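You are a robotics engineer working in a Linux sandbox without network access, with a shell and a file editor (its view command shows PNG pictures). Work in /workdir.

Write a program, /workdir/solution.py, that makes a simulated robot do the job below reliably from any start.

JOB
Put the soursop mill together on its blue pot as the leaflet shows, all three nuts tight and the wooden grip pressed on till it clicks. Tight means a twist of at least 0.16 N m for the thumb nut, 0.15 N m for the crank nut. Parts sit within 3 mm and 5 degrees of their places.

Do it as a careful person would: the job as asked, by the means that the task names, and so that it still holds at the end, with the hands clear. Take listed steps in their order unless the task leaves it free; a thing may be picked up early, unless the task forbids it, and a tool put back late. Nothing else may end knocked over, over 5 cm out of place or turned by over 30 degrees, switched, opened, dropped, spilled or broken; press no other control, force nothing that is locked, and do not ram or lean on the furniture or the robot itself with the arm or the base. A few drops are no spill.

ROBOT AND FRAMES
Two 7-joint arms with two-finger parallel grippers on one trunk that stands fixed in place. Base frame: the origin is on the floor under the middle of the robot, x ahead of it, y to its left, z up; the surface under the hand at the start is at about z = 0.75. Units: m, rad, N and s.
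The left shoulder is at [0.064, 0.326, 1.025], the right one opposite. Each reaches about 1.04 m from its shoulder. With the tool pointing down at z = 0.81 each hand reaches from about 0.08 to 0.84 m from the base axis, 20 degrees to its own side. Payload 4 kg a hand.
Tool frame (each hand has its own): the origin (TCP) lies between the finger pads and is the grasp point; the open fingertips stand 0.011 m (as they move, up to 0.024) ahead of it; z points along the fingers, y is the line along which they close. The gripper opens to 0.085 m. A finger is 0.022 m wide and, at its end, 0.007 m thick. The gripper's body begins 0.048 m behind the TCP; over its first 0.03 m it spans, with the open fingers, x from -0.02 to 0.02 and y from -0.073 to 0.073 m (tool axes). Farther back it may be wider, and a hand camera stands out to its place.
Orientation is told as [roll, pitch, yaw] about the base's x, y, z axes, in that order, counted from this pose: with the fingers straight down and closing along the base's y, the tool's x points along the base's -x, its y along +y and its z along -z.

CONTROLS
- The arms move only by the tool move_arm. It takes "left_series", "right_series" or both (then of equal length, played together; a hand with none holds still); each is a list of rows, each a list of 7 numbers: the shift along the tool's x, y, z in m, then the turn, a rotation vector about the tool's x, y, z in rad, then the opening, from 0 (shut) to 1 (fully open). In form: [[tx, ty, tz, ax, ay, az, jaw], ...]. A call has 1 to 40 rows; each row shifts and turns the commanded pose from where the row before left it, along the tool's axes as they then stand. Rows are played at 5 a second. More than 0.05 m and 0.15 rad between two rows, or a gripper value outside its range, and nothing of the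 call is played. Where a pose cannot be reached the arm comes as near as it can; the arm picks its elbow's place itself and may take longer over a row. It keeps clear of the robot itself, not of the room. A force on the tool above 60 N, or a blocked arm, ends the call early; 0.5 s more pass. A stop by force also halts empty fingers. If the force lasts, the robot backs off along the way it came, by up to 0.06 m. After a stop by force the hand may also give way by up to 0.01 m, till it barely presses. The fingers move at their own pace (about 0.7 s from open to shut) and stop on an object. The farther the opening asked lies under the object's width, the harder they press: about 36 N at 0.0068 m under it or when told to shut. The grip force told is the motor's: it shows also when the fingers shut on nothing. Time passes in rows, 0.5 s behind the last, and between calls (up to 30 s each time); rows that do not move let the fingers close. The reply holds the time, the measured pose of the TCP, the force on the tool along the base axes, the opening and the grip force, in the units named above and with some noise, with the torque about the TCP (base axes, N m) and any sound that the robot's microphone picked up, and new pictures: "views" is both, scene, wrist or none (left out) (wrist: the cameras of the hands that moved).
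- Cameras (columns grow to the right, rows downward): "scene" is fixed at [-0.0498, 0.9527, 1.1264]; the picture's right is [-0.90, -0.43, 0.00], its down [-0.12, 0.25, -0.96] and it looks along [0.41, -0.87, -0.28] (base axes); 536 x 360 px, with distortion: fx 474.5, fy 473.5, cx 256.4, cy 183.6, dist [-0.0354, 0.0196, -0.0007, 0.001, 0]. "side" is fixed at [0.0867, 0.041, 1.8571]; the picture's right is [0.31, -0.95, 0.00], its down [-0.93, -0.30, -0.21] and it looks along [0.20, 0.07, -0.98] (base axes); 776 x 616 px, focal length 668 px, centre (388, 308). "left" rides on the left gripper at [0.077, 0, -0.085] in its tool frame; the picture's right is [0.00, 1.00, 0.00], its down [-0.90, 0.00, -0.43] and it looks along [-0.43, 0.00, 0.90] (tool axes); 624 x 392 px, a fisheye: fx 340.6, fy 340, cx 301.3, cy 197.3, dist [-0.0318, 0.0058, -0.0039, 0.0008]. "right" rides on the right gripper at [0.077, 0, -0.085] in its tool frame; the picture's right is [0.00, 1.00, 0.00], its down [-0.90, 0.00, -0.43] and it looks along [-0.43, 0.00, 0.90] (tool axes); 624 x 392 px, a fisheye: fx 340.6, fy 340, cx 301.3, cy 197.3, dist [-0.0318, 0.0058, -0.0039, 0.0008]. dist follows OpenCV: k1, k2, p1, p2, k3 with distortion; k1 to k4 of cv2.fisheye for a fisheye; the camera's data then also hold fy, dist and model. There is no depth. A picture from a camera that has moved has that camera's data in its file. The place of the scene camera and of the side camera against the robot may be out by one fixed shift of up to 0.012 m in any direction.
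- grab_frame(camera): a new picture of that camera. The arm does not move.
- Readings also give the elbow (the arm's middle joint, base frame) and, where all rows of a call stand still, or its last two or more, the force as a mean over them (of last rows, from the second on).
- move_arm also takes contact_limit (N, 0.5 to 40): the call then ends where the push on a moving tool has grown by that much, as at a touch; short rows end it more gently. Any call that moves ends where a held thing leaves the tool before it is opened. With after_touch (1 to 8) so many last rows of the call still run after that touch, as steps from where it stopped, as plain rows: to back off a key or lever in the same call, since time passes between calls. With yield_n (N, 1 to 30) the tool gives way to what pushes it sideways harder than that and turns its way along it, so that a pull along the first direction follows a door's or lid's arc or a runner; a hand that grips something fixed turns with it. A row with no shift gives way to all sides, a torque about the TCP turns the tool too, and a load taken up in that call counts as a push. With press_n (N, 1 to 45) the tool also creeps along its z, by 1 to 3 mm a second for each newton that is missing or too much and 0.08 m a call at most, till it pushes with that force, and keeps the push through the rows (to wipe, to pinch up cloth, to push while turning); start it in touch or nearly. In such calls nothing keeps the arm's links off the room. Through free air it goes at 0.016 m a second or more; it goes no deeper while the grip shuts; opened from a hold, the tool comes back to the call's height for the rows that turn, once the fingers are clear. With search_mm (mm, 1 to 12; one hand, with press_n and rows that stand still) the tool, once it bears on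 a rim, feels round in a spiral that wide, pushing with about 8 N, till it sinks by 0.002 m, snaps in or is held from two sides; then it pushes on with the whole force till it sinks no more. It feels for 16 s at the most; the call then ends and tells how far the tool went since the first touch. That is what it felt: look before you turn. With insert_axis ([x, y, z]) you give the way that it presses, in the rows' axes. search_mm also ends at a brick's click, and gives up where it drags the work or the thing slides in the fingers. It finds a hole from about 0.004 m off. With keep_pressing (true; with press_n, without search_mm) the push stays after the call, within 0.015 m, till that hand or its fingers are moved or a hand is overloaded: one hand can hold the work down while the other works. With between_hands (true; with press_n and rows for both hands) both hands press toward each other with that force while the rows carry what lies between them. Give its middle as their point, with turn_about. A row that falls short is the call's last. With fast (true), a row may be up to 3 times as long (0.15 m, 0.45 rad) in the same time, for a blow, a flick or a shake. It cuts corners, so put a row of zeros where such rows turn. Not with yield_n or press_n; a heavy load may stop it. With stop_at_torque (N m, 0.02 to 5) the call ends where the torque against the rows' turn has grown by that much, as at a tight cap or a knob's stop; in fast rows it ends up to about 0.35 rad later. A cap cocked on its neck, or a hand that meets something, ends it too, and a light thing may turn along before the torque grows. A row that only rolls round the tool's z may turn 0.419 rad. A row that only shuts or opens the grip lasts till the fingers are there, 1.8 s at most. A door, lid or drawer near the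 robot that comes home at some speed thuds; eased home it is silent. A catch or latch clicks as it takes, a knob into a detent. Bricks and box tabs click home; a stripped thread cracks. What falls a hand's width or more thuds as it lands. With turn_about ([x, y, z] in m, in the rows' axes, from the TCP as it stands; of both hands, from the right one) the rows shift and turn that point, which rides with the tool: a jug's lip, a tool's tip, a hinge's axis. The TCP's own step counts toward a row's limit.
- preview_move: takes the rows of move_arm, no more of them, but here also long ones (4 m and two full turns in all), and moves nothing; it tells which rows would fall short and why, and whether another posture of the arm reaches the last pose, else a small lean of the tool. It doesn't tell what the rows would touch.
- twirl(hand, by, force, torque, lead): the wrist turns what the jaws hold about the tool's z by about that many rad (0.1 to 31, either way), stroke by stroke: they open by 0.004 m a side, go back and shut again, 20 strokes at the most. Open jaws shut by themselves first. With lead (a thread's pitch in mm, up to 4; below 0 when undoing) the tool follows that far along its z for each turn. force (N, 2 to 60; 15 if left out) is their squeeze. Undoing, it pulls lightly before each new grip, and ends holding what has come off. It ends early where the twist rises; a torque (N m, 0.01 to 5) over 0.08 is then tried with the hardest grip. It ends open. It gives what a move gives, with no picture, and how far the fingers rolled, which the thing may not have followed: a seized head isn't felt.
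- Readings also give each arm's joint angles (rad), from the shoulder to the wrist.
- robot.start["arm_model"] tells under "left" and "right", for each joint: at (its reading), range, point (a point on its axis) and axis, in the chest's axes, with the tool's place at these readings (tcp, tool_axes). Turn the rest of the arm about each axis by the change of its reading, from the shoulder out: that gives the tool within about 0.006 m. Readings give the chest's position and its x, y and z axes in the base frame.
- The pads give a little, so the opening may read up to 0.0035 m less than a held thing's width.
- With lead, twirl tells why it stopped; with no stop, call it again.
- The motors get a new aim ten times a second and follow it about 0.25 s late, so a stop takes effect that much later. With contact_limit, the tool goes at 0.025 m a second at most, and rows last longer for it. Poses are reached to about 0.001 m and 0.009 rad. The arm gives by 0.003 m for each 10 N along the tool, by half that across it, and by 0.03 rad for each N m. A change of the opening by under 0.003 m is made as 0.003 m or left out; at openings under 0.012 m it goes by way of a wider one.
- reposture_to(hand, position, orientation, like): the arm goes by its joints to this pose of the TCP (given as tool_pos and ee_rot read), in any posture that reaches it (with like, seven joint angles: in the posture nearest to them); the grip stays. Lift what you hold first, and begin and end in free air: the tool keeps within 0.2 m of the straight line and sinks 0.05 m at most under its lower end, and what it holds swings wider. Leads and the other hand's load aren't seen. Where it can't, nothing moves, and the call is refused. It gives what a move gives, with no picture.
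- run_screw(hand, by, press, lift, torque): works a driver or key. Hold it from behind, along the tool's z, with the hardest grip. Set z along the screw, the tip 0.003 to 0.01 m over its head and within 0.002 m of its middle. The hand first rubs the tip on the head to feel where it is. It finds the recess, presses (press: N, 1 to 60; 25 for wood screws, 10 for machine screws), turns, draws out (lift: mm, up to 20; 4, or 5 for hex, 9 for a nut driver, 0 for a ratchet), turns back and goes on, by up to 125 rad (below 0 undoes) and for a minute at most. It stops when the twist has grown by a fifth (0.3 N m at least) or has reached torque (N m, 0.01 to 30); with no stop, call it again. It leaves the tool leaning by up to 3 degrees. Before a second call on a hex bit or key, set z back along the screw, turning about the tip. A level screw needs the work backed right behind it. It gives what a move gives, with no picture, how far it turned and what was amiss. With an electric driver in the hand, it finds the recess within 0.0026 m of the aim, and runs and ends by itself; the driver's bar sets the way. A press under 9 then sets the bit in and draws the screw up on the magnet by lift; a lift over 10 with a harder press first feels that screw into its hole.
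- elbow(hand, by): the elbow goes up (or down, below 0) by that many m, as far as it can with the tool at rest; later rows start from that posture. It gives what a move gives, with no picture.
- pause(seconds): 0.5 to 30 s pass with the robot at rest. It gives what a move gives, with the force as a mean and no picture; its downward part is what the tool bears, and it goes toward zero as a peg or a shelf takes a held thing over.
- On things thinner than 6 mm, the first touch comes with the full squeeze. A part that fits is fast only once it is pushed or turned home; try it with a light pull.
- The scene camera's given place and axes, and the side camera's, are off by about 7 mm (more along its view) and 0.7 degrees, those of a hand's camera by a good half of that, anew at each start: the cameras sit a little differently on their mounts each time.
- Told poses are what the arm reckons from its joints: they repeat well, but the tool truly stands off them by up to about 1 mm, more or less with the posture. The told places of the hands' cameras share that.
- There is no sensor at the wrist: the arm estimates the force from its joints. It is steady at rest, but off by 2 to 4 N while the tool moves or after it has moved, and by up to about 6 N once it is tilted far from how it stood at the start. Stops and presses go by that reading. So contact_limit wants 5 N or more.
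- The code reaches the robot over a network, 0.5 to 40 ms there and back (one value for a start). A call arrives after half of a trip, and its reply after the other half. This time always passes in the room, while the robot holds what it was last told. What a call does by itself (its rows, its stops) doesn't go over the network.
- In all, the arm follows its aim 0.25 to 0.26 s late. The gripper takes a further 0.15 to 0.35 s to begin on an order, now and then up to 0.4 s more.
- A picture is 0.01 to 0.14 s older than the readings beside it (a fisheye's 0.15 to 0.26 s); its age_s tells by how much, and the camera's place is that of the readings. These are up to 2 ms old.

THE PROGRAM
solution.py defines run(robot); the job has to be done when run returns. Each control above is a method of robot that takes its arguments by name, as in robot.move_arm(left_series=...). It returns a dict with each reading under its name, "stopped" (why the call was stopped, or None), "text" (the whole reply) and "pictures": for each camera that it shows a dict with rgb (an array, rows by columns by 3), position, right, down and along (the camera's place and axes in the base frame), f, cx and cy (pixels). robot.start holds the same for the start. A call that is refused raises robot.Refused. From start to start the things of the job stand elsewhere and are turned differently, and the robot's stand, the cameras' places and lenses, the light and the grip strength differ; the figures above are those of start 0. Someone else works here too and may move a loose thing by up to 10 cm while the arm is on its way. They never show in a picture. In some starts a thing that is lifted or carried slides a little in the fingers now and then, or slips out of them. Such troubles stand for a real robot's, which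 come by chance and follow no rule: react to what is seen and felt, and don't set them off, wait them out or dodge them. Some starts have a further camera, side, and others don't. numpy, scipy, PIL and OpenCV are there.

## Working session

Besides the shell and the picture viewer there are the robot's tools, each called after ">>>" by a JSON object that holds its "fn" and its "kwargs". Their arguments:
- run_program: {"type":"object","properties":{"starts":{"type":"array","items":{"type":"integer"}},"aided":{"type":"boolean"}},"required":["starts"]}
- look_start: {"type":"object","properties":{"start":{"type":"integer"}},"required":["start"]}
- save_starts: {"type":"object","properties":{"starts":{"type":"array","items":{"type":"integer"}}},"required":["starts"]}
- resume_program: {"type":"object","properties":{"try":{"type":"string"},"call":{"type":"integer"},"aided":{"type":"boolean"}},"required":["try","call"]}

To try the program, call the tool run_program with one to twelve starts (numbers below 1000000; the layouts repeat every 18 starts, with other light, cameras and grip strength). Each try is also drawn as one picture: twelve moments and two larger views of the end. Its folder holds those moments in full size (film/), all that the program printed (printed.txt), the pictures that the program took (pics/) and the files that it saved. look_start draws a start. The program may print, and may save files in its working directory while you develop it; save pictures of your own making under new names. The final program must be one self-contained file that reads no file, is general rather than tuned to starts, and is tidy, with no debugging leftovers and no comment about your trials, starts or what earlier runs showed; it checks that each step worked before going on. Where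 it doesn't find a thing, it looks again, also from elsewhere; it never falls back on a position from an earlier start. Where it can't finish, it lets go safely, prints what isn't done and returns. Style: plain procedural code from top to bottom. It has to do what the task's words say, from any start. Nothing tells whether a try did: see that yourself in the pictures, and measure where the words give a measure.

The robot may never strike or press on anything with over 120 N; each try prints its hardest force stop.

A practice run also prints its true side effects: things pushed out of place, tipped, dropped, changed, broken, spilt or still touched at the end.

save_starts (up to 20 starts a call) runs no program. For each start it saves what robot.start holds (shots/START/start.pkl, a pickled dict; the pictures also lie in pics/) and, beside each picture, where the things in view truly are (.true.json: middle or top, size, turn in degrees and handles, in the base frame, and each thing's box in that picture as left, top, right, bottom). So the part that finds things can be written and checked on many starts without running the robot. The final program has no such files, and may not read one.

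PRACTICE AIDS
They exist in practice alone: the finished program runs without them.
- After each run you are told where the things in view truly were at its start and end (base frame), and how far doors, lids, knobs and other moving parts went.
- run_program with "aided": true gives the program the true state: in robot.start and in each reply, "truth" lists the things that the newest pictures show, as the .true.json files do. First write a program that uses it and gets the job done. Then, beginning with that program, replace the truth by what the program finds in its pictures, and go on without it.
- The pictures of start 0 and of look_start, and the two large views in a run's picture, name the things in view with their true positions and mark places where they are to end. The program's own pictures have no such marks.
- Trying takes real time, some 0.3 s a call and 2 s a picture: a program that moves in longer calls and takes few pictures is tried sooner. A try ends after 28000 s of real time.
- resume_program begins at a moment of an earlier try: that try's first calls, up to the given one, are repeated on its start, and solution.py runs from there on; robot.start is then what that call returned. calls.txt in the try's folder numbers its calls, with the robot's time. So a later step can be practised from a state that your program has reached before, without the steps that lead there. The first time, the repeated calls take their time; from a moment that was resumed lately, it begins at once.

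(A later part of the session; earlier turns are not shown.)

```bash
cd /workdir && cat src/i_grasp.py src/c_parts.py
```

```text
# ---------------------------------------------------------------- taking and letting go

def grasps(width, z, depths, x=0.0, spins=range(0, 360, 15), leans=range(0, 91, 15), radius=0.0, slant=0.0, cost=0.0):
    """Ways to close the fingers on a point of a part (mm, degrees), with the tips a depth beyond it."""
    found = []
    for spin in np.radians(spins):
        point = pose([x * MM, 0, z * MM], UP * spin) @ pose([0, radius * MM, 0], [-np.radians(slant), 0, 0]) @ DOWN
        for lean in np.radians(sorted({*leans, *-np.array(leans)})):
            for depth in depths:
                G = point @ pose(turn=(0, lean, 0)) @ pose(UP * (depth * MM - reach_of_tips(width * MM)))
                found.append(SimpleNamespace(pose=G, width=width * MM, cost=cost + 0.1 * (depths[0] - depth)))
    return found


GRASPS = {
    "hopper": grasps(3.2, 55, [10], spins=np.arange(11.25, 360, 22.5), leans=[0], radius=74.5, slant=26.8),
    "sieve": grasps(16, 12, [6.5, 3], leans=[0, 15]),
    "rotor": grasps(10, 70, [12]),
    "spring": grasps(17.8, 11, [4, 1.5, -0.5]),
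    "bush": grasps(22.4, 4.5, [3, 1.5, -1]),
    "bar": grasps(23.7, 3, [2.5, 1.2], spins=[0, 180], leans=[0, 15]),
    "first thumb nut": grasps(25, 10.7, [5.5, 3.5, 1]) + grasps(25, 10.7, [3.5, 1, -1.5], leans=[120, 135, 150]),
    "crank": [grasp for x in (10, 22, 34) for grasp in grasps(20.8, 6, [4.5, 2, 0], x, [0, 180], [0, 15, 30], cost=x / 50)]
    + [grasp for slant in (90, -90) for grasp in grasps(12, 6, [5, 2], 25, [0, 180], [0, 15], slant=slant)]
    + grasps(8, 23, [2, 0.5], PIN / MM, [90, 270], [45, 60], cost=1),
    "crank nut": grasps(28.6, 9, [5, 3, 1], leans=range(0, 151, 15)),
    "grip": grasps(26.8, 31, [8, 5, 2]),
}
GRASPS["second thumb nut"] = GRASPS["first thumb nut"]


def backed(T, by):
    return T @ pose(-UP * by)


def opening_for(name, T, grasp, points):
    """The widest opening, up to 10 mm a side, at which the fingers fit round the part at T, or None."""
    goal = T @ grasp.pose
    if clearance(goal, grasp.width, np.zeros((1, 3))) < 1.0 * MM:
        return None
    own = apply(T, PARTS[name].cloud)
    for room in (0.02, 0.013, 0.008):
        width = min(grasp.width + room, OPEN)
        if all(clearance(backed(goal, by), width, points) > 1.0 * MM
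               and distance_to_hand(backed(goal, by), width, np.r_[own, points]) > 2 * MM for by in (0, 0.02, 0.04, 0.07)):
            if distance_to_hand(goal, grasp.width, points) > 2 * MM:
                return width
    return None


def best_goal(hand, name, grasp, width, goals, rise, margin=0.0):
    """Of the (cost, pose) goals for a held part, the one that the hand reaches best; None if there is none."""
    points, best, back = obstacles(name), (np.inf, None), inv(grasp)
    for cost, goal in sorted(((c + 0.3 * abs(azimuth((T @ back)[:3, 0])), T) for c, T in goals), key=lambda g: g[0]):
        T = goal @ back
        if best[0] < cost + 0.3:
            break
        if in_reach(hand, T) and min(clearance(shifted(T, UP * up), width + 0.008, points) for up in (0.002 - margin, 0.02, 0.05)) > margin:
            high = posture(hand, shifted(T, UP * rise))
            if high and cost + high[0] < best[0] and follow(hand, high[1], T) is not None:
                best = (cost + high[0], goal)
    return best[1]


def plan_pick(hand, name, goals, rise, most_lean):
    """(grasp, opening) by which the hand can take the part and also bring it to one of the goals, or None.

    At the goal the hand may lean by most_lean degrees.
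    """
    T, points, best = S.places[name], obstacles(name), None
    options = []
    for grasp in GRASPS[name] if goals else ():
        here, lean = T @ grasp.pose, np.pi - tilt(goals[0][1] @ grasp.pose)
        if lean < np.radians(most_lean + 1) and here[2, 2] < -0.45 and in_reach(hand, here):
            options.append((grasp.cost + 2 * lean + 0.5 * (np.pi - tilt(here)) + 0.15 * abs(azimuth(here[:3, 0])), grasp))
    for cost, grasp in sorted(options, key=lambda option: option[0]):
        if best and best[0] <= cost + 0.1:
            break
        opening = opening_for(name, T, grasp, points)
        high = opening and posture(hand, backed(T @ grasp.pose, 0.06))
        if not high or follow(hand, high[1], T @ grasp.pose) is None:
            continue
        cost += 0.5 * high[0] + 40 * (grasp.width + 0.02 - opening)
        if (best is None or cost < best[0]) and best_goal(hand, name, inv(grasp.pose), grasp.width, goals, rise, 1.5 * MM) is not None:
            best = (cost, grasp, opening)
    return best and best[1:]


def can_stand(hand, name, T):
    """Whether the hand reaches the part, which lies on its side at T, in a way by which it can stand it up."""
    ways = [T @ grasp.pose for grasp in GRASPS[name] if grasp.pose[2, 2] < -0.49 and grasp.pose[2, 0] > 0]
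    return bool(ways) and posture(hand, backed(min(ways, key=lambda way: way[2, 2]), 0.06)) is not None


def free_places(name, hands, T):
    """(cost, pose)s, 3 mm up, at which the part can be put down tilted as at T, with room around it, for these hands."""
    part, points = PARTS[name], obstacles(name)
    outline = (part.cloud - part.middle) @ T[:3, :3].T
    radii = np.linalg.norm(outline[:, :2], axis=1)
    radius, foot = radii.max(), radii[outline[:, 2] < outline[:, 2].min() + 0.011].max()
    cells = cells_at(TABLE)[::6, ::6][ndimage.distance_transform_edt(S.table)[::6, ::6] * CELL > foot + 0.03]
    cells[:, 2] = floor_under(cells, foot + 0.012)
    low, tall = (cKDTree(points[(points[:, 2] > z) & (points[:, 2] < 0.95), :2]).query(cells[:, :2])[0] - radius
                 for z in (0, TABLE + 0.055))
    room = np.minimum(np.minimum(low, tall / 2), (cells[:, 1] - S.wall) / 3.5)
    away = np.linalg.norm((cells - apply(T, part.middle))[:, :2], axis=1)
    costs = 2 * away + 2 * (away < 0.05) * (tilt(T) > 1) - 30 * np.minimum(room, 0.065)
    for hand in hands:
        costs += 15 * np.maximum(np.abs(np.linalg.norm(cells[:, :2] - shoulder(hand)[:2], axis=1) - 0.47) - 0.08, 0)
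    costs += 20 * np.maximum(0.42 - cells[:, 0], 0) * (tilt(T) > 0.5)
    costs[(room < 0.02) | (cells[:, 2] != floor_under(cells, -foot - 0.006))] = np.inf
    places = []
    while len(places) < 60 and np.isfinite(costs).any():
        cost, cell = costs.min(), cells[costs.argmin()]
        for spin in np.arange(12) * np.pi / 6:
            place = pose(cell + UP * (0.003 - outline[:, 2].min()), UP * spin) @ pose(turn=T[:3, :3]) @ pose(-part.middle)
            awkward = tilt(T) > 1 and not any(can_stand(hand, name, place) for hand in hands)
            places.append((cost + 5 * awkward - 2 * place[:2, 2] @ unit(EASY[:2] - cell[:2]), place))
        costs[np.linalg.norm(cells - cell, axis=1) < 0.07] = np.inf
    return places


def seen_in_hand(name, start, view, slides=(0,)):
    """How the view shows the part to sit in the fingers, how well that fits, and how many pixels it is from start."""
    own = SimpleNamespace(**{**vars(view), "pose": inv(view.tool) @ view.pose})
    slack = [0.0005 + 0.003 * abs(view.tool[2, 0]), 0.0005, 0.003, 0.01, 0.05 if PARTS[name].radius > 0.035 else 0.01, 0.01]
    found = [fit(name, shifted(start, UP * slide), [own], slack, (8, 6, 4, 3, 2, 1.5, 1, 1), about=inv(start)[:3, 3])
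             for slide in slides]
    seen = max(found, key=lambda T: match(name, T, [own]) + 0.05 * (T is found[0]))
    here, there = (project(own, apply(T, PARTS[name].cloud)) for T in (seen, start))
    return seen, match(name, seen, [own]), np.linalg.norm(here - there, axis=1).max()


def inspect(hand, view):
    """Allow for a slide of the held part since it was last seen; returns whether it still sits well."""
    load = S.held[hand]
    seen, score, pixels = seen_in_hand(load.name, load.seen, view, (0, 0.004, 0.008))
    if pixels > 4:
        load.pose, load.seen = seen @ inv(load.seen) @ load.pose, seen
    return score > 0.25 and pixels < 25


def take(hand, name, grasp, opening):
    """Close the fingers on the part and lift it."""
    park(other(hand))
    prepare(hand, opening)
    T = S.places[name]
    goal = T @ grasp.pose
    back = next((by for by in (0.04, 0.055, 0.07) if way_is_clear(hand, [backed(goal, by)])), 0.085)
    go(hand, backed(goal, back))
    views = painted_out([look(hand)], name)
    seen = fit(name, T, views, [0.004, 0.004, 0.0002, 0.003, 0.003, 0.01], (6, 4, 3, 2, 1.5, 1))
    if gap(seen, T) > (0.003 if tilt(T) < 1 else 0.005) or match(name, seen, views) < 0.2:
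        raise Trouble(f"the {name} is no longer where it was")
    glide(hand, backed(goal, 0.022))
    if move(hand, goal, 0.004, contact_limit=8) and gap(tool(hand), goal) > 0.0015:
        raise Trouble(f"the fingers met something at the {name}")
    width = set_opening(hand, 0)
    if abs(width - grasp.width) > min(3 * MM, 0.7 * grasp.width):
        raise Trouble(f"the fingers missed the {name}")
    held = inv(tool(hand)) @ S.places.pop(name)
    held[1, 3] = inv(grasp.pose)[1, 3]
    S.held[hand] = SimpleNamespace(name=name, pose=held, width=width, seen=seen_in_hand(name, held, look(hand))[0])
    below = obstacles()
    below = below[np.linalg.norm(below[:, :2] - T[:2, 3], axis=1) < PARTS[name].radius]
    rise = max(0.05, below[:, 2].max(initial=0) - T[2, 3] + 0.02)
    play(hand, [shifted(goal, UP * up) for up in (0.002, 0.005, 0.01, 0.016)])
    glide(hand, shifted(goal, UP * rise), 0.02)


def carrying(hand, T):
    """The tool's pose at which the held part is at T."""
    return T @ inv(S.held[hand].pose)


def lower(hand, goal, step=0.0015, limit=6):
    """Bring the held part down until it bears; returns how far above the goal that is."""
    move(hand, carrying(hand, shifted(goal, -UP * 0.002)), step, contact_limit=limit)
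    return (tool(hand) @ S.held[hand].pose)[2, 3] - goal[2, 3]


def let_go(hand, room=0.01):
    """Open the fingers a little and draw them back."""
    S.held[hand] = None
    set_opening(hand, width_of(hand) + room)
    move(hand, backed(S.aim[hand], 0.01), 0.005)
    move(hand, backed(S.aim[hand], 0.04), 0.02)
    rest()
    if gap(tool(hand), S.aim[hand]) > 0.003:
        lose_aim(hand)


def set_down(hand, places):
    """Put the held part down at one of the free places."""
    load = S.held[hand]
    goal = best_goal(hand, load.name, load.pose, load.width, places, 0.05)
    if goal is None:
        raise Trouble(f"no place to set the {load.name} down")
    go(hand, carrying(hand, shifted(goal, UP * 0.05)))
    inspect(hand, look(hand))
    glide(hand, carrying(hand, shifted(goal, UP * 0.016)), 0.015)
    lower(hand, shifted(goal, -UP * 0.008), 0.002)
    S.places[load.name] = shifted(goal, -UP * 0.003)
    let_go(hand)


def rearrange(hand, name):
    """Stand the part where the hand can take it well, else lay it there, else move a neighbour."""
    for thing in [name] + neighbours(name, 0.04):
        T = S.places[thing]
        attitudes = [T] if thing == "rotor" and tilt(T) < 1 else [levelled(T), levelled(T, min(tilt(T), np.pi / 2))]
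        if "nut" in thing and tilt(T) > 2:
            attitudes += [spun(attitudes[-1], angle) for angle in range(1, 6)]
        for carrier in (hand, other(hand)):
            for attitude in attitudes:
                places = free_places(thing, {hand, carrier}, attitude)
                plan = plan_pick(carrier, thing, places, 0.05, 60)
                if plan:
                    take(carrier, thing, *plan)
                    return set_down(carrier, places)
    raise Trouble(f"there is no way to take the {name}")


def fetch(hand, name, goals, rise):
    """Take the part in a way that suits its goals. One that is tipped, hemmed in or too far is put elsewhere first."""
    for _ in range(5):
        locate(hand, name)
        upright = tilt(S.places[name]) < np.radians({"sieve": 25, "rotor": 50, "crank": 12}.get(name, 8))
        if upright and name not in ("sieve", "rotor", "crank"):
            S.places[name] = levelled(S.places[name])
        plan = upright and plan_pick(hand, name, goals, rise, 0 if "thumb nut" in name else 30)
        if plan:
            return take(hand, name, *plan)
        rearrange(hand, name)
    raise Trouble(f"the {name} could not be taken upright")


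def stand_up(name):
    """Stand up a round part that lies on its side, before anything sets it rolling; returns whether it stood."""
    if name not in S.places or tilt(S.places[name]) > 1:
        locate("right", name)
    if tilt(S.places[name]) < 1:
        return True
    rearrange("right", name)
    return False


# ---------------------------------------------------------------- the parts, upright, with the origin under their middle

def ring(r, z, x=0.0):
    """The mouth of a hole in a flat face."""
    return lathe([(r, z + 0.02), (0, z + 0.02)], x, sides=32)


def paddle(start):
    a, z = np.radians(start + np.linspace(0, 108.7, 13)), np.linspace(0, 21.8, 13)
    return loft([np.c_[r * np.cos(a), r * np.sin(a), z + up] for r, up in ((9, 0), (46, 0), (46, 2), (9, 2), (9, 0))],
                closed=False)


RIM = lathe(arc(77.2, 67.7, 2.35, -90, 270, 17), sides=72)
SHAFT = [lathe([(0, 3), (3.5, 3), (3.5, 14.6), (10, 14.6), (10, 24.5), (5, 24.5), (5, 79.7), (0, 79.7)], sides=24),
         box(-3.45, 3.45, -3.45, 3.45, 79.7, 91.2), lathe([(3, 91.2), (3, 101), (2, 102), (0, 102)], sides=16)]
STUD, PIN = 0.0899, 0.0555
EARS = [skin for x in (-1, 1) for skin in (
    box(91.2 * x - 11.1, 91.2 * x + 11.1, -11.5, 11.5, 61.2, 65.2),
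    lathe([(2.9, 65.2), (2.9, 82), (2.4, 82.5), (0, 82.5)], x * STUD / MM, sides=16))]

PARTS = {
    "rim": shape(RIM),
    "ears": shape(*EARS),
    "stud": shape(lathe([(2.9, 0), (2.9, 10.5), (2.4, 11), (0, 11)], sides=24)),
    "shaft": shape(*SHAFT),
    "pot": shape(RIM, lathe([(0, 0), (77.5, 0), (77.5, 66), (75.5, 66), (75.5, 3), (0, 3)], sides=48)),
    "hopper": shape(*EARS, lathe([(43.8, 0), (55, 0), (55, 13), (71, 13), (74, 20), (83.6, 20), (83.6, 21.5), (58.3, 21.5),
                                  (81.7, 65.5), (78.5, 65.5), (52.5, 14), (52.5, 3), (43.8, 3), (43.8, 0)], sides=64)),
    "leaflet": shape(loft([[(x, y, z) for y in np.linspace(210, -210, 15)]
                           for x, z in [*np.linspace((-97, 1), (56, 265), 14), (96, 0)]], closed=False)),
    "left board": shape(loft([[(x, y, 8) for y in np.linspace(134, -134, 6)] for x in np.linspace(-154, 154, 6)], closed=False)),
    "stands": shape(lathe([(8, 8), (8, 29), (4, 29), (4, 8)], 85, -70, 16), lathe([(4, 8), (4, 17.5), (0, 17.5)], -40, -30, 16),
                    box(-60, -20, 84, 92, 8, 18), box(-60, -20, 46, 54, 8, 18),
                    box(-135, -85, 56, 64, 8, 18), box(-135, -85, -64, -56, 8, 18)),
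    "sieve": shape(lathe([(0, 0), (51, 0), (51, 3), (8, 3)], sides=48), ring(45.8, 3),
                   telling(lathe([(8, 3), (8, 19), (5.2, 19), (3.9, 17.5), (3.9, 6), (0, 6)], sides=24))),
    "rotor": shape(paddle(0), paddle(180), *SHAFT),
    "spring": shape(lathe([(6.8, 0), (8.4, 0), (8.4, 21.5), (6.8, 21.5), (6.8, 0)], sides=24)),
    "bush": shape(lathe([(5.7, 0), (11.2, 0), (11.2, 9.1), (5.7, 9.1), (5.7, 0)])),
    "bar": shape(box(-102.6, 102.6, -11.85, 11.85, 0, 6), ring(5.8, 6), ring(3.7, 6, 89.9), ring(3.7, 6, -89.9)),
    "first thumb nut": shape(lathe([(3.4, 0), (7, 0), (7, 5.5), (12.5, 5.5), (12.5, 16), (3.4, 16), (3.4, 0)])),
    "crank": shape(prism(arc(57.5, 0, 9.8, -90, 90, 13) + arc(-7.1, 6.2, 3.6, 90, 180, 5) + arc(-7.1, -6.2, 3.6, 180, 270, 5),
                         0, 12), telling(box(-3.9, 3.9, -3.9, 3.9, 12, 12.02)), box(-3.9, 3.9, -3.9, 3.9, -0.02, 0),
                   telling(lathe([(4, 12), (4, 28.5), (2.5, 30), (0, 30)], PIN / MM, sides=20))),
    "crank nut": shape(lathe([(0, 9), (3.4, 9), (3.4, 0), (7.5, 0), (7.5, 5.3), (14.6, 5.3, 1.8), (14.6, 12.6, 1.8),
                              (13, 16, 1.8), (0, 18)], sides=48, lobes=6)),
    "grip": shape(lathe([(0, 5), (4, 5), (4, 0), (9.7, 0), (10.7, 1), (10.7, 20), (13.4, 28.8), (12.9, 36.9), (5.7, 41.7),
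                         (0, 42)])),
}
PARTS["second thumb nut"], PARTS["right board"] = PARTS["first thumb nut"], PARTS["left board"]


SEATS = {  # in the leaflet's order: the hand that mounts a part, what it sits on, and where on that (mm)
    "hopper": ("left", "pot", (0, 0, 50)),
    "sieve": ("left", "hopper", (0, 0, 3.5)),
    "rotor": ("right", "sieve", (0, 0, 6)),
    "spring": ("right", "rotor", (0, 0, 24.5)),
    "bush": ("right", "rotor", (0, 0, 46)),
    "bar": ("right", "hopper", (0, 0, 65.3)),
    "first thumb nut": ("left", "hopper", (STUD / MM, 0, 71.4)),
    "second thumb nut": ("left", "hopper", (-STUD / MM, 0, 71.4)),
    "crank": ("right", "rotor", (0, 0, 79.7)),
    "crank nut": ("right", "crank", (0, 0, 12)),
    "grip": ("right", "crank", (PIN / MM, 0, 12)),
}
```

```bash
cd /workdir && python3 tmp/sum.py 039_start78; python3 tmp/sum.py 039_start83;  python3 tmp/sum.py 039_start89
```

```text
039_start78
 STOCK R.62t85 take77/L45 down REFUSED REFUSED REFUSED REFUSED DETOUR True REFUSED 5.2 R.42t90(e10) R.54t15 take119/L15 down 4.3 R.39t90(e10) take155/L90 down h0.5/8 -0.0 R.49t90 take187/L60 down <204 the right hand fell short of [ 0.58 -0.22  0.83].> down REFUSED REFUSED 5.4
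 220_hopper: DETOUR True S0.08 R.56 take241/L27 -0.2 |265 S0.57(0.1,0.0,t0)
 275_sieve: S0.26(0.3,0.1,t1) R.51 take293 h0.3/2 0.9 |318 S0.63(0.3,1.4,t0)
 328_rotor: S0.40(0.4,-2.8,t1) R.56t15 take349 -0.8 |374 S0.59(0.9,-0.5,t0)
 384_spring: S0.22 R.60(T180) take402 h0.3/2 h0.4/16 -2.7 |425 S0.64(0.7,0.2,t0)
 435_bush: S0.36(1.5,-1.2,t2) R.60 take454 -0.1 |478 S0.62(0.5,-0.0,t0)
 488_bar: S0.27(0.6,-5.5,t0) R.65 take506 <521 the bar slipped out of the fingers.> |523 S0.25 STOCK R.22(e656)(T180) STOCK R.23(e664)(T180) STOCK R.24(e657)(T180) STOCK <696 the bar was not found.> |698 S0.25 R.23(e664)(T180) STOCK R.22(e656)(T180) STOCK R.24(e663)(T180) STOCK R.23(e657)(T180) <847 the bar was not found.> |849 S0.26(0.8,-5.5,t0) <860 the bar was not found.> |862 S0.26(0.9,-5.2,t0) <871 the bar was n
 end:
039_start83
 STOCK R.50t85 R.64 take77/L60 down 4.9
 99_hopper: DETOUR True S0.10 R.56 take120/L27(off -0.1,-1.3) -0.0 |144 S0.58(0.0,-0.1,t0)
 154_sieve: S0.25 R.51 take172 0.5 |197 S0.64(0.3,1.0,t0)
 207_rotor: S0.33(0.4,-1.6,t1) R.63t15 take228 -0.6 |253 S0.56(0.4,-0.5,t0)
 263_spring: S0.21 R.63 take284 -0.4 |309 S0.58(0.5,0.2,t0)
 319_bush: S0.34(1.1,-2.3,t0) R.60 take337 0.2 |359 S0.58(0.4,-0.3,t1)
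 369_bar: S0.24 R.64 take387 -1.7 -0.1@-0.9,-0.5 |414 S0.64(0.2,0.5,t1)
 424_first_thum: S0.14 R.12t92(e81)(T0) STOCK R.54 take487 5.9 tw15.0 tw14.1 tw8.3! tw1.0 tw0.0! tw1.0 tw0.0! tw1.0 tw0.0? <530 the first thumb nut fell off its thread.> |535 FINDMILL S0.59(1.6,-1.0,t2) STRADDLE tw0.0! tw0.0! |577 S0.60(1.6,-0.9,t2)
 587_second_thu: S0.13 R.45t44 take608/L30 down 4.2 R.56 take642 6.2@-168.8,-297.9 tw15.0 tw14.5 tw8.3! tw1.0 tw0.3! tw1.0 tw0.0! tw0.6? <685 the second thumb nut fell off its thread.> |690 FINDMILL S0.56(0.6,-0.2,t1) STRADDLE tw0.0! tw1.0 tw0.4! tw1.0 tw0.0? <735 the second thumb nut fell off its thread.> |740 FINDMILL S0.56(0.6,-0.4,t1) STRADDLE tw0.0! tw1.0 tw0.0! tw1.0 tw0.1! tw0.0? tw0.0? <791 the second thumb n
 848_crank: S0.15 R.51t36 take868/L45 down 5.1 R.66 take900 0.6@114.0,110.3 |927 S0.54(0.6,0.7,t6)
 937_crank_nut: S0.14 R.59 take955 6.6 FENCE STRADDLE tw15.0 tw14.3 tw8.3! tw0.2! |1018 S0.48(0.3,0.0,t1)
 1027_grip: S0.16 R.60 take1045 0.8 *1064snap PRESSED True |1068 S0.46(0.0,1.9,t2)
 1078_line_up: FINDMILL FINDMILL FINDMILL <1135 the mill was not found.> |1137 FINDMILL <1155 the mill was not found.> |1157 FINDMILL <1175 the mill was not found.> |1177 FINDMILL <1195 the mill was not found.> |1197 FINDMILL <1215 the mill was not found.> <1219 crank along the bar.>
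 end:
039_start89
 STOCK R.52t85 take77/L60 down DETOUR True 8.3
 103_hopper: S0.08 R.53 take125/L27 0.6 |149 S0.57(0.0,-0.1,t0)
 159_sieve: S0.23 R.53 take177 0.6 |202 S0.56(0.5,0.8,t0)
 212_rotor: S0.35(1.1,-0.8,t2) R.61t15 take233/L15 0.1 |260 S0.55(0.8,0.1,t0)
 270_spring: S0.17 R.45 take288/L15 -1.1 |311 S0.47(1.4,-0.8,t2)
 321_bush: S0.33(0.2,-3.5,t2) R.50 take339 -0.5 |361 S0.55(0.6,-0.4,t1)
 371_bar: S0.27(0.2,-5.9,t1) R.63 take389 -3.8 0.7@-1.1,0.4 |414 S0.67(0.4,0.3,t2)
 424_first_thum: S0.15 R.56 take444 9.4 6.0@-1.0,0.3 tw15.0 tw13.6 tw8.8! tw0.7! |482 S0.56(0.6,0.0,t1)
 492_second_thu: S0.11 R.52 take518/L30 REFUSED down 4.6 R.45 take553 6.1@186.1,-128.5 tw15.0 tw12.7 tw9.6! tw0.0! |589 S0.51(0.4,0.1,t2)
 599_crank: S0.26(0.4,-1.3,t7) R.50t23 take617 down 5.5 R.69 take649/L15 -0.0@212.3,151.6 |674 S0.51(0.2,-0.2,t3)
 684_crank_nut: S0.16 R.54 take703 6.7 FENCE STRADDLE tw15.0 tw13.6 tw8.8! tw0.2! |771 S0.48(0.4,0.1,t1)
 782_grip: S0.19 R.51 take800/L15 <813 the grip slipped out of the fingers.> |815 S0.19 STOCK R.45t85 <871 there is no way to take the grip.> |873 S0.18 R.45t85 <896 there is no way to take the grip.> |898 S0.18 R.46t85 <921 there is no way to take the grip.> |923 S0.18 R.48t85 <946 there is no way to take the grip.> |948 S0.19 R.46t85 <971 there is no way to take the grip.> |973 S0.20 R.46t85 <996 there is no way to
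 end:
```

```bash
cd /workdir && ls runs/039_start83 runs/039_start83/film | head -60; grep -n "twirl\|STATE\|TURN" runs/039_start83/log.txt | cut -c1-420 | head -70
```

```text
runs/039_start83:
calls.txt
cp_1018_crank_nut.pkl
cp_1027_grip.pkl
cp_1068_grip.pkl
cp_1078_line_up.pkl
cp_1137_line_up.pkl
cp_1157_line_up.pkl
cp_1177_line_up.pkl
cp_1197_line_up.pkl
cp_144_hopper.pkl
cp_154_sieve.pkl
cp_197_sieve.pkl
cp_207_rotor.pkl
cp_253_rotor.pkl
cp_263_spring.pkl
cp_309_spring.pkl
cp_319_bush.pkl
cp_359_bush.pkl
cp_369_bar.pkl
cp_414_bar.pkl
cp_424_first_thumb_nut.pkl
cp_535_first_thumb_nut.pkl
cp_577_first_thumb_nut.pkl
cp_587_second_thumb_nut.pkl
cp_690_second_thumb_nut.pkl
cp_740_second_thumb_nut.pkl
cp_796_second_thumb_nut.pkl
cp_838_second_thumb_nut.pkl
cp_848_crank.pkl
cp_927_crank.pkl
cp_937_crank_nut.pkl
cp_99_hopper.pkl
cp_end.pkl
film
film.png
fits.pkl
log.txt
pics
printed.txt
solution.py
trace.txt
views.pkl

runs/039_start83/film:
00_0s.png
01_52s.png
02_145s.png
03_219s.png
04_342s.png
05_539s.png
06_893s.png
07_1194s.png
08_1588s.png
09_1869s.png
10_2297s.png
11_2747s.png
132:[506 831s] twirl {'hand': 'left', 'lead': 1.0, 'by': 15, 'torque': 0.1} |  | fingers rolled: 14.992 / strokes: 6
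133:[509 895s] twirl {'hand': 'left', 'lead': 1.0, 'by': 15, 'torque': 0.1} |  | fingers rolled: 14.137 / strokes: 6
134:[512 958s] twirl {'hand': 'left', 'lead': 1.0, 'by': 15, 'torque': 0.1} | the twist at the wrist rose to the torque asked for | fingers rolled: 8.29 / strokes: 5 / stopped: the twist at the wrist rose to the torque asked for
135:[515 1012s] twirl {'hand': 'left', 'lead': 1.0, 'by': 1.0, 'force': 40, 'torque': 0.28} |  | fingers rolled: 0.995 / strokes: 2
136:[518 1029s] twirl {'hand': 'left', 'lead': 1.0, 'by': 15, 'torque': 0.1} | the twist at the wrist rose to the torque asked for | fingers rolled: 0.035 / strokes: 2 / stopped: the twist at the wrist rose to the torque asked for
137:[521 1043s] twirl {'hand': 'left', 'lead': 1.0, 'by': 1.0, 'force': 40, 'torque': 0.28} |  | fingers rolled: 0.995 / strokes: 1
138:[524 1052s] twirl {'hand': 'left', 'lead': 1.0, 'by': 15, 'torque': 0.1} | the twist at the wrist rose to the torque asked for | fingers rolled: 0.0 / strokes: 2 / stopped: the twist at the wrist rose to the torque asked for
139:[527 1075s] twirl {'hand': 'left', 'lead': 1.0, 'by': 1.0, 'force': 40, 'torque': 0.28} |  | fingers rolled: 0.995 / strokes: 1
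140:[530 1085s] twirl {'hand': 'left', 'lead': 1.0, 'by': 15, 'torque': 0.1} | the grip shut on nothing | fingers rolled: 0.017 / strokes: 1 / stopped: the grip shut on nothing
151:[568 1163s] twirl {'hand': 'left', 'lead': 1.0, 'by': 15, 'torque': 0.1} | the twist at the wrist rose to the torque asked for | fingers rolled: 0.017 / strokes: 2 / stopped: the twist at the wrist rose to the torque asked for
152:[571 1176s] twirl {'hand': 'left', 'lead': 1.0, 'by': 1.0, 'force': 40, 'torque': 0.28} | the twist at the wrist rose to the torque asked for | fingers rolled: 0.035 / strokes: 2 / stopped: the twist at the wrist rose to the torque asked for
180:[664 1320s] twirl {'hand': 'left', 'lead': 1.0, 'by': 15, 'torque': 0.1} |  | fingers rolled: 14.992 / strokes: 6
181:[667 1384s] twirl {'hand': 'left', 'lead': 1.0, 'by': 15, 'torque': 0.1} |  | fingers rolled: 14.486 / strokes: 6
182:[670 1447s] twirl {'hand': 'left', 'lead': 1.0, 'by': 15, 'torque': 0.1} | the twist at the wrist rose to the torque asked for | fingers rolled: 8.29 / strokes: 5 / stopped: the twist at the wrist rose to the torque asked for
183:[673 1502s] twirl {'hand': 'left', 'lead': 1.0, 'by': 1.0, 'force': 40, 'torque': 0.28} |  | fingers rolled: 0.995 / strokes: 1
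184:[676 1511s] twirl {'hand': 'left', 'lead': 1.0, 'by': 15, 'torque': 0.1} | the twist at the wrist rose to the torque asked for | fingers rolled: 0.297 / strokes: 2 / stopped: the twist at the wrist rose to the torque asked for
185:[679 1526s] twirl {'hand': 'left', 'lead': 1.0, 'by': 1.0, 'force': 40, 'torque': 0.28} |  | fingers rolled: 0.995 / strokes: 2
186:[682 1542s] twirl {'hand': 'left', 'lead': 1.0, 'by': 15, 'torque': 0.1} | the twist at the wrist rose to the torque asked for | fingers rolled: 0.017 / strokes: 2 / stopped: the twist at the wrist rose to the torque asked for
187:[685 1556s] twirl {'hand': 'left', 'lead': 1.0, 'by': 1.0, 'force': 40, 'torque': 0.28} | the grip shut on nothing | fingers rolled: 0.559 / strokes: 2 / stopped: the grip shut on nothing
198:[723 1659s] twirl {'hand': 'left', 'lead': 1.0, 'by': 15, 'torque': 0.1} | the twist at the wrist rose to the torque asked for | fingers rolled: 0.017 / strokes: 2 / stopped: the twist at the wrist rose to the torque asked for
199:[726 1673s] twirl {'hand': 'left', 'lead': 1.0, 'by': 1.0, 'force': 40, 'torque': 0.28} |  | fingers rolled: 0.995 / strokes: 2
200:[729 1690s] twirl {'hand': 'left', 'lead': 1.0, 'by': 15, 'torque': 0.1} | the twist at the wrist rose to the torque asked for | fingers rolled: 0.384 / strokes: 2 / stopped: the twist at the wrist rose to the torque asked for
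201:[732 1706s] twirl {'hand': 'left', 'lead': 1.0, 'by': 1.0, 'force': 40, 'torque': 0.28} |  | fingers rolled: 0.995 / strokes: 2
202:[735 1722s] twirl {'hand': 'left', 'lead': 1.0, 'by': 15, 'torque': 0.1} | the jaws are shut, and hold nothing | fingers rolled: 0.0 / strokes: 0 / stopped: the jaws are shut, and hold nothing
213:[773 1784s] twirl {'hand': 'left', 'lead': 1.0, 'by': 15, 'torque': 0.1} | the twist at the wrist rose to the torque asked for | fingers rolled: 0.017 / strokes: 2 / stopped: the twist at the wrist rose to the torque asked for
214:[776 1798s] twirl {'hand': 'left', 'lead': 1.0, 'by': 1.0, 'force': 40, 'torque': 0.28} |  | fingers rolled: 0.995 / strokes: 1
215:[779 1806s] twirl {'hand': 'left', 'lead': 1.0, 'by': 15, 'torque': 0.1} | the twist at the wrist rose to the torque asked for | fingers rolled: 0.017 / strokes: 2 / stopped: the twist at the wrist rose to the torque asked for
216:[782 1820s] twirl {'hand': 'left', 'lead': 1.0, 'by': 1.0, 'force': 40, 'torque': 0.28} |  | fingers rolled: 0.995 / strokes: 2
217:[785 1836s] twirl {'hand': 'left', 'lead': 1.0, 'by': 15, 'torque': 0.1} | the twist at the wrist rose to the torque asked for | fingers rolled: 0.052 / strokes: 2 / stopped: the twist at the wrist rose to the torque asked for
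218:[788 1850s] twirl {'hand': 'left', 'lead': 1.0, 'by': 1.0, 'force': 40, 'torque': 0.28} | it turns too hard, or the strokes slip, at about 0.01 N m | fingers rolled: 0.035 / strokes: 2 / stopped: it turns too hard, or the strokes slip, at about 0.01 N m
219:[791 1871s] twirl {'hand': 'left', 'lead': 1.0, 'by': 1.0, 'force': 40, 'torque': 0.28} | the jaws are shut, and hold nothing | fingers rolled: 0.0 / strokes: 0 / stopped: the jaws are shut, and hold nothing
230:[829 1932s] twirl {'hand': 'left', 'lead': 1.0, 'by': 15, 'torque': 0.1} | the twist at the wrist rose to the torque asked for | fingers rolled: 0.0 / strokes: 2 / stopped: the twist at the wrist rose to the torque asked for
231:[832 1946s] twirl {'hand': 'left', 'lead': 1.0, 'by': 1.0, 'force': 40, 'torque': 0.28} | the twist at the wrist rose to the torque asked for | fingers rolled: 0.017 / strokes: 2 / stopped: the twist at the wrist rose to the torque asked for
269:[946 2145s] STATE crank nut hopper [469, 59, 841] y-157 t0 sieve [469, 58, 814] y-139 t0 rotor [470, 59, 861] y30 t1 crank [496, 73, 902] y30 t7 crank nut [630, -283, 767] y107 t0
282:[998 2231s] twirl {'hand': 'left', 'lead': 1.0, 'by': 15, 'torque': 0.1} |  | fingers rolled: 14.992 / strokes: 6
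283:[1001 2297s] twirl {'hand': 'left', 'lead': 1.0, 'by': 15, 'torque': 0.1} |  | fingers rolled: 14.312 / strokes: 6
284:[1004 2362s] twirl {'hand': 'left', 'lead': 1.0, 'by': 15, 'torque': 0.1} | the twist at the wrist rose to the torque asked for | fingers rolled: 8.308 / strokes: 5 / stopped: the twist at the wrist rose to the torque asked for
285:[1007 2416s] twirl {'hand': 'left', 'lead': 1.0, 'by': 1.0, 'force': 40, 'torque': 0.28} | the twist at the wrist rose to the torque asked for | fingers rolled: 0.192 / strokes: 2 / stopped: the twist at the wrist rose to the torque asked for
290:[1027 2460s] STATE crank nut hopper [469, 59, 841] y-157 t0 sieve [468, 60, 814] y-139 t0 rotor [469, 60, 861] y37 t2 crank [494, 76, 904] y34 t2 crank nut [471, 61, 911] y88 t2
296:[1036 2477s] STATE grip hopper [469, 59, 841] y-157 t0 sieve [468, 60, 814] y-139 t0 rotor [469, 60, 861] y37 t2 crank [494, 76, 904] y34 t2 crank nut [471, 61, 911] y88 t2
311:[1078 2545s] STATE grip hopper [469, 59, 841] y-157 t0 sieve [468, 58, 814] y-140 t0 rotor [469, 60, 861] y33 t3 crank [494, 75, 904] y30 t3 crank nut [471, 61, 911] y84 t3
```

```bash
cd /workdir && cat tmp/dev.py
```

```text
# ---- development harness
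import pickle,os,sys,time,json,traceback,builtins
np.set_printoptions(precision=2,suppress=True,linewidth=200)
D=SimpleNamespace(calls=0,fits=[],log=None,t0=time.time(),quiet=0,truth={},last={},lastlook=0,limit=8400)
def log(*a):
    if D.log is None: D.log=open('log.txt','a')
    builtins.print(f'[{D.calls} {float(S.now.get("clock",0)) if hasattr(S,"now") else 0:.0f}s]',*a,file=D.log,flush=True)
def print(*a): builtins.print(*a); log('PRINT',*a)
NAMES={'enamel catch pot':'pot','mill hopper':'hopper','sieve disc':'sieve','red paddle rotor':'rotor','coil spring':'spring','brass bush':'bush','bridge bar':'bar','crank arm':'crank','crank nut':'crank nut','wooden crank grip':'grip','thumb nut':'thumb nut'}
class Proxy:
    def __init__(s,r): s.r=r; s.Refused=r.Refused; s.start=r.start
    def __getattr__(s,k):
        def f(**kw):
            if time.time()-D.t0>D.limit: raise SystemError('dev wall-clock guard')
            try: rep=getattr(s.r,k)(**kw)
            except s.Refused as e: log('REFUSED',k,e); raise
            D.calls+=1; D.last=rep
            if rep.get('truth'): D.truth=rep['truth']
            t=rep.get('text','')
            extra=[l for l in t.split('\n') if l.strip() and not l.startswith(('clock','left_','right_','chest','picture','truth','left joints','right joints','stopped in row'))]
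            hand=kw.get('hand') or ('left' if 'left_series' in kw else 'right')
            with open('trace.txt','a') as h:
                if hand+'_tool_pos' in rep: h.write(f'{D.calls} {rep["clock"]} {k} {hand} {len(kw.get(hand+"_series",[]))} {np.array(rep[hand+"_tool_pos"])*1000} {np.degrees(rep[hand+"_ee_rot"])} F{np.array(rep[hand+"_wrist_force"])} T{np.array(rep[hand+"_torque"])} w{rep[hand+"_grip_width"]*1000:.1f} {kw.get("contact_limit","")} {(rep.get("stopped") or "")[:40]}\n')
            if k!='grab_frame' and (rep.get('stopped') or extra): log(k,{a:(round(b,2) if isinstance(b,float) else b) for a,b in kw.items() if 'series' not in a and a not in('views','like','position','orientation')},'|',(rep.get('stopped') or '')[:110],'|',' / '.join(extra)[:400])
            return rep
        return f
def show(T): return f'{(T[:3,3]*1000).round(1)} tilt {np.degrees(tilt(T)):.1f}@{np.degrees(azimuth(T[:3,2])):.0f} yaw {np.degrees(azimuth(T[:3,0])):.1f}'
def vs_truth(name,T):
    c=apply(T,PARTS[name].middle); L=[t for t in D.truth if NAMES.get(t['name'])==name.replace('first ','').replace('second ','')]
    if not L: return ''
    t=min(L,key=lambda t:np.linalg.norm(c-t['centre'])); return f'TRUE-ME {((t["centre"]-c)*1000).round(1)} tilt {t["tilt"]} yaw {t["yaw"]}'
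_look=look
def look(hand):
    v=_look(hand); v.id=(os.getcwd(),D.calls,hand); v.width=float(reading(hand,'grip_width')); D.lastlook=D.calls
    with open('views.pkl','ab') as f: pickle.dump(dict(id=v.id,width=v.width,reading=tool(hand),aim=S.aim[hand],held=S.held[hand],mount=S.mount[hand],places=dict(S.places),mounted=list(S.mounted),truth=D.last.get('truth'),**{k:getattr(v,k) for k in('tool','focal','centre','dist')},rgb=v.rgb.astype(np.uint8)),f)
    return v
def keep(name,T,views):
    with open('fits.pkl','ab') as f: pickle.dump((D.calls,name,T,[(v.id,v.pose) for v in views]),f)
_fit=fit
def fit(name,start,views,slack,*a,**k):
    T=_fit(name,start,views,slack,*a,**k)
    if not D.quiet:
        sc=k.get('screens',a[1] if len(a)>1 else ())
        log('  fit',name,[v.id[1] for v in views],show(T),'d',((T[:3,3]-start[:3,3])*1000).round(1),'m',np.array([match(name,T,[v],sc) for v in views]),vs_truth(name,T) if T[2,3]>0.5 else '')
        keep(name,T,views)
    return T
def wrap_fn(name,before=None,after=None,quiet=0):
    f=globals()[name]
    def g(*a,**k):
        if before: before(*a,**k)
        D.quiet+=quiet
        try: r=f(*a,**k)
        finally: D.quiet-=quiet
        if after: after(r,*a,**k)
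        return r
    globals()[name]=g
def _rec(r,name,views,point,reach):
    if not D.quiet: log('  recognise',name,[v.id[1] for v in views],f'{r[0]:.2f}',show(r[1]),vs_truth(name,r[1])); keep(name,r[1],views)
wrap_fn('recognise',after=_rec,quiet=1)
wrap_fn('find_fittings',quiet=1)
wrap_fn('find_mill',before=lambda *a:log('FIND MILL'),quiet=1)
wrap_fn('take_stock',after=lambda r,v,*a:log('stock',[x.id[1] for x in v],{n:(middle_of(n)*1000).round().astype(int).tolist()+[round(np.degrees(tilt(S.places[n])))] if n in S.places else None for n in SEATS if n not in S.mounted}),quiet=1)
wrap_fn('take',before=lambda h,n,g,o:log('take',h,n,f'lean {np.degrees(np.pi-tilt(g.pose)):.0f} tooltilt {np.degrees(np.pi-tilt(S.places[n]@g.pose)):.0f} cost {g.cost:.1f} room {(o-g.width)*1000:.0f}'),after=lambda r,h,n,g,o:log('  taken',f'pinch {S.held[h].width*1000:.1f} now {width_of(h)*1000:.1f} off plan',(S.held[h].pose[:3,3]-inv(g.pose)[:3,3])*1000))
wrap_fn('lower',after=lambda r,h,g,*a,**k:log('  lower',S.held[h].name,f'short {r*1000:.1f}',((tool(h)@S.held[h].pose)[:2,3]*1000).round(1),'F',reading(h,'wrist_force')))
wrap_fn('set_down',before=lambda h,p:log('set_down',h,S.held[h].name))
def _sos(r,n,seat,v):
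    log('onseat',n,f'score {r[0]:.2f} off',((r[1][:3,3]-seat[:3,3])*1000).round(1),f'tilt {np.degrees(tilt(r[1])):.1f} yaw {np.degrees(azimuth(r[1][:3,0])):.1f} seat',show(seat),vs_truth(n,r[1])); keep(n,r[1],v)
wrap_fn('seen_on_seat',after=_sos,quiet=1)
def _sih(r,n,start,v,*a):
    log('  inhand',n,v.id[1],f'score {r[1]:.2f} px {r[2]:.1f} d',((r[0][:3,3]-start[:3,3])*1000).round(1),np.degrees(turn_of(r[0]@inv(start))).round(1)); keep(n,v.tool@r[0],[v])
wrap_fn('seen_in_hand',after=_sih,quiet=1)
def state(tag):
    t={x['name']:x for x in D.truth}
    log('STATE',tag,' '.join(f"{NAMES[n]} {(np.array(t[n]['centre'])*1000).round().astype(int).tolist()} y{t[n]['yaw']:.0f} t{t[n]['tilt']}" for n in ('mill hopper','sieve disc','red paddle rotor','crank arm','crank nut') if n in t))
wrap_fn('hold_rotor',before=lambda h:log('FENCE'),after=lambda r,h:log('HELD',(tool(h)[:3,3]*1000).round(1),(S.aim[h][:3,3]*1000).round(1),reading(h,'wrist_force')))
wrap_fn('measure_seat',after=lambda r,n,v:state(n) if n in('crank nut','grip') else 0)
wrap_fn('turn_crank',before=lambda *r:log(f'TURN{np.degrees(askew()):.1f}',((S.places['crank']-S.places['hopper'])[:2,3]*1000).round(1),show(S.places['crank'])))
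wrap_fn('straddle',before=lambda *a:log('STRADDLE'))
wrap_fn('press_grip',after=lambda r,h,s:log('PRESSED',S.clicked))
wrap_fn('detour',after=lambda r,h,g:log('DETOUR',r))
def checkpoint(tag):
    import resource
    st={k:v for k,v in vars(S).items() if k!='robot'}
    st['now']={k:v for k,v in S.now.items() if k!='pictures'}
    pickle.dump((D.calls,st),open(f'cp_{tag}.pkl','wb')); log('CHECKPOINT',tag,f'real {time.time()-D.t0:.0f} cpu {time.process_time():.0f} rss {resource.getrusage(0).ru_maxrss//1024}')
wrap_fn('line_up',before=lambda a:checkpoint(f'{D.calls}_line_up'))
wrap_fn('advance',before=lambda n:checkpoint(f'{D.calls}_{n.replace(" ","_")}'))
_run=run
def run(robot):
    try: _run(Proxy(robot))
    except Exception: log(traceback.format_exc()); raise
    finally: checkpoint('end')
def restore(robot,path):
    D.calls,st=pickle.load(open('/workdir/runs/'+path,'rb')); vars(S).update(st); S.robot=robot; S.samples={h:0 for h in HANDS}; D.t0=time.time()
    S.now.update({k:v for k,v in robot.start.items() if k.startswith(('left_','right_','clock'))})
    S.before=getattr(S.before,'score',S.before)
```

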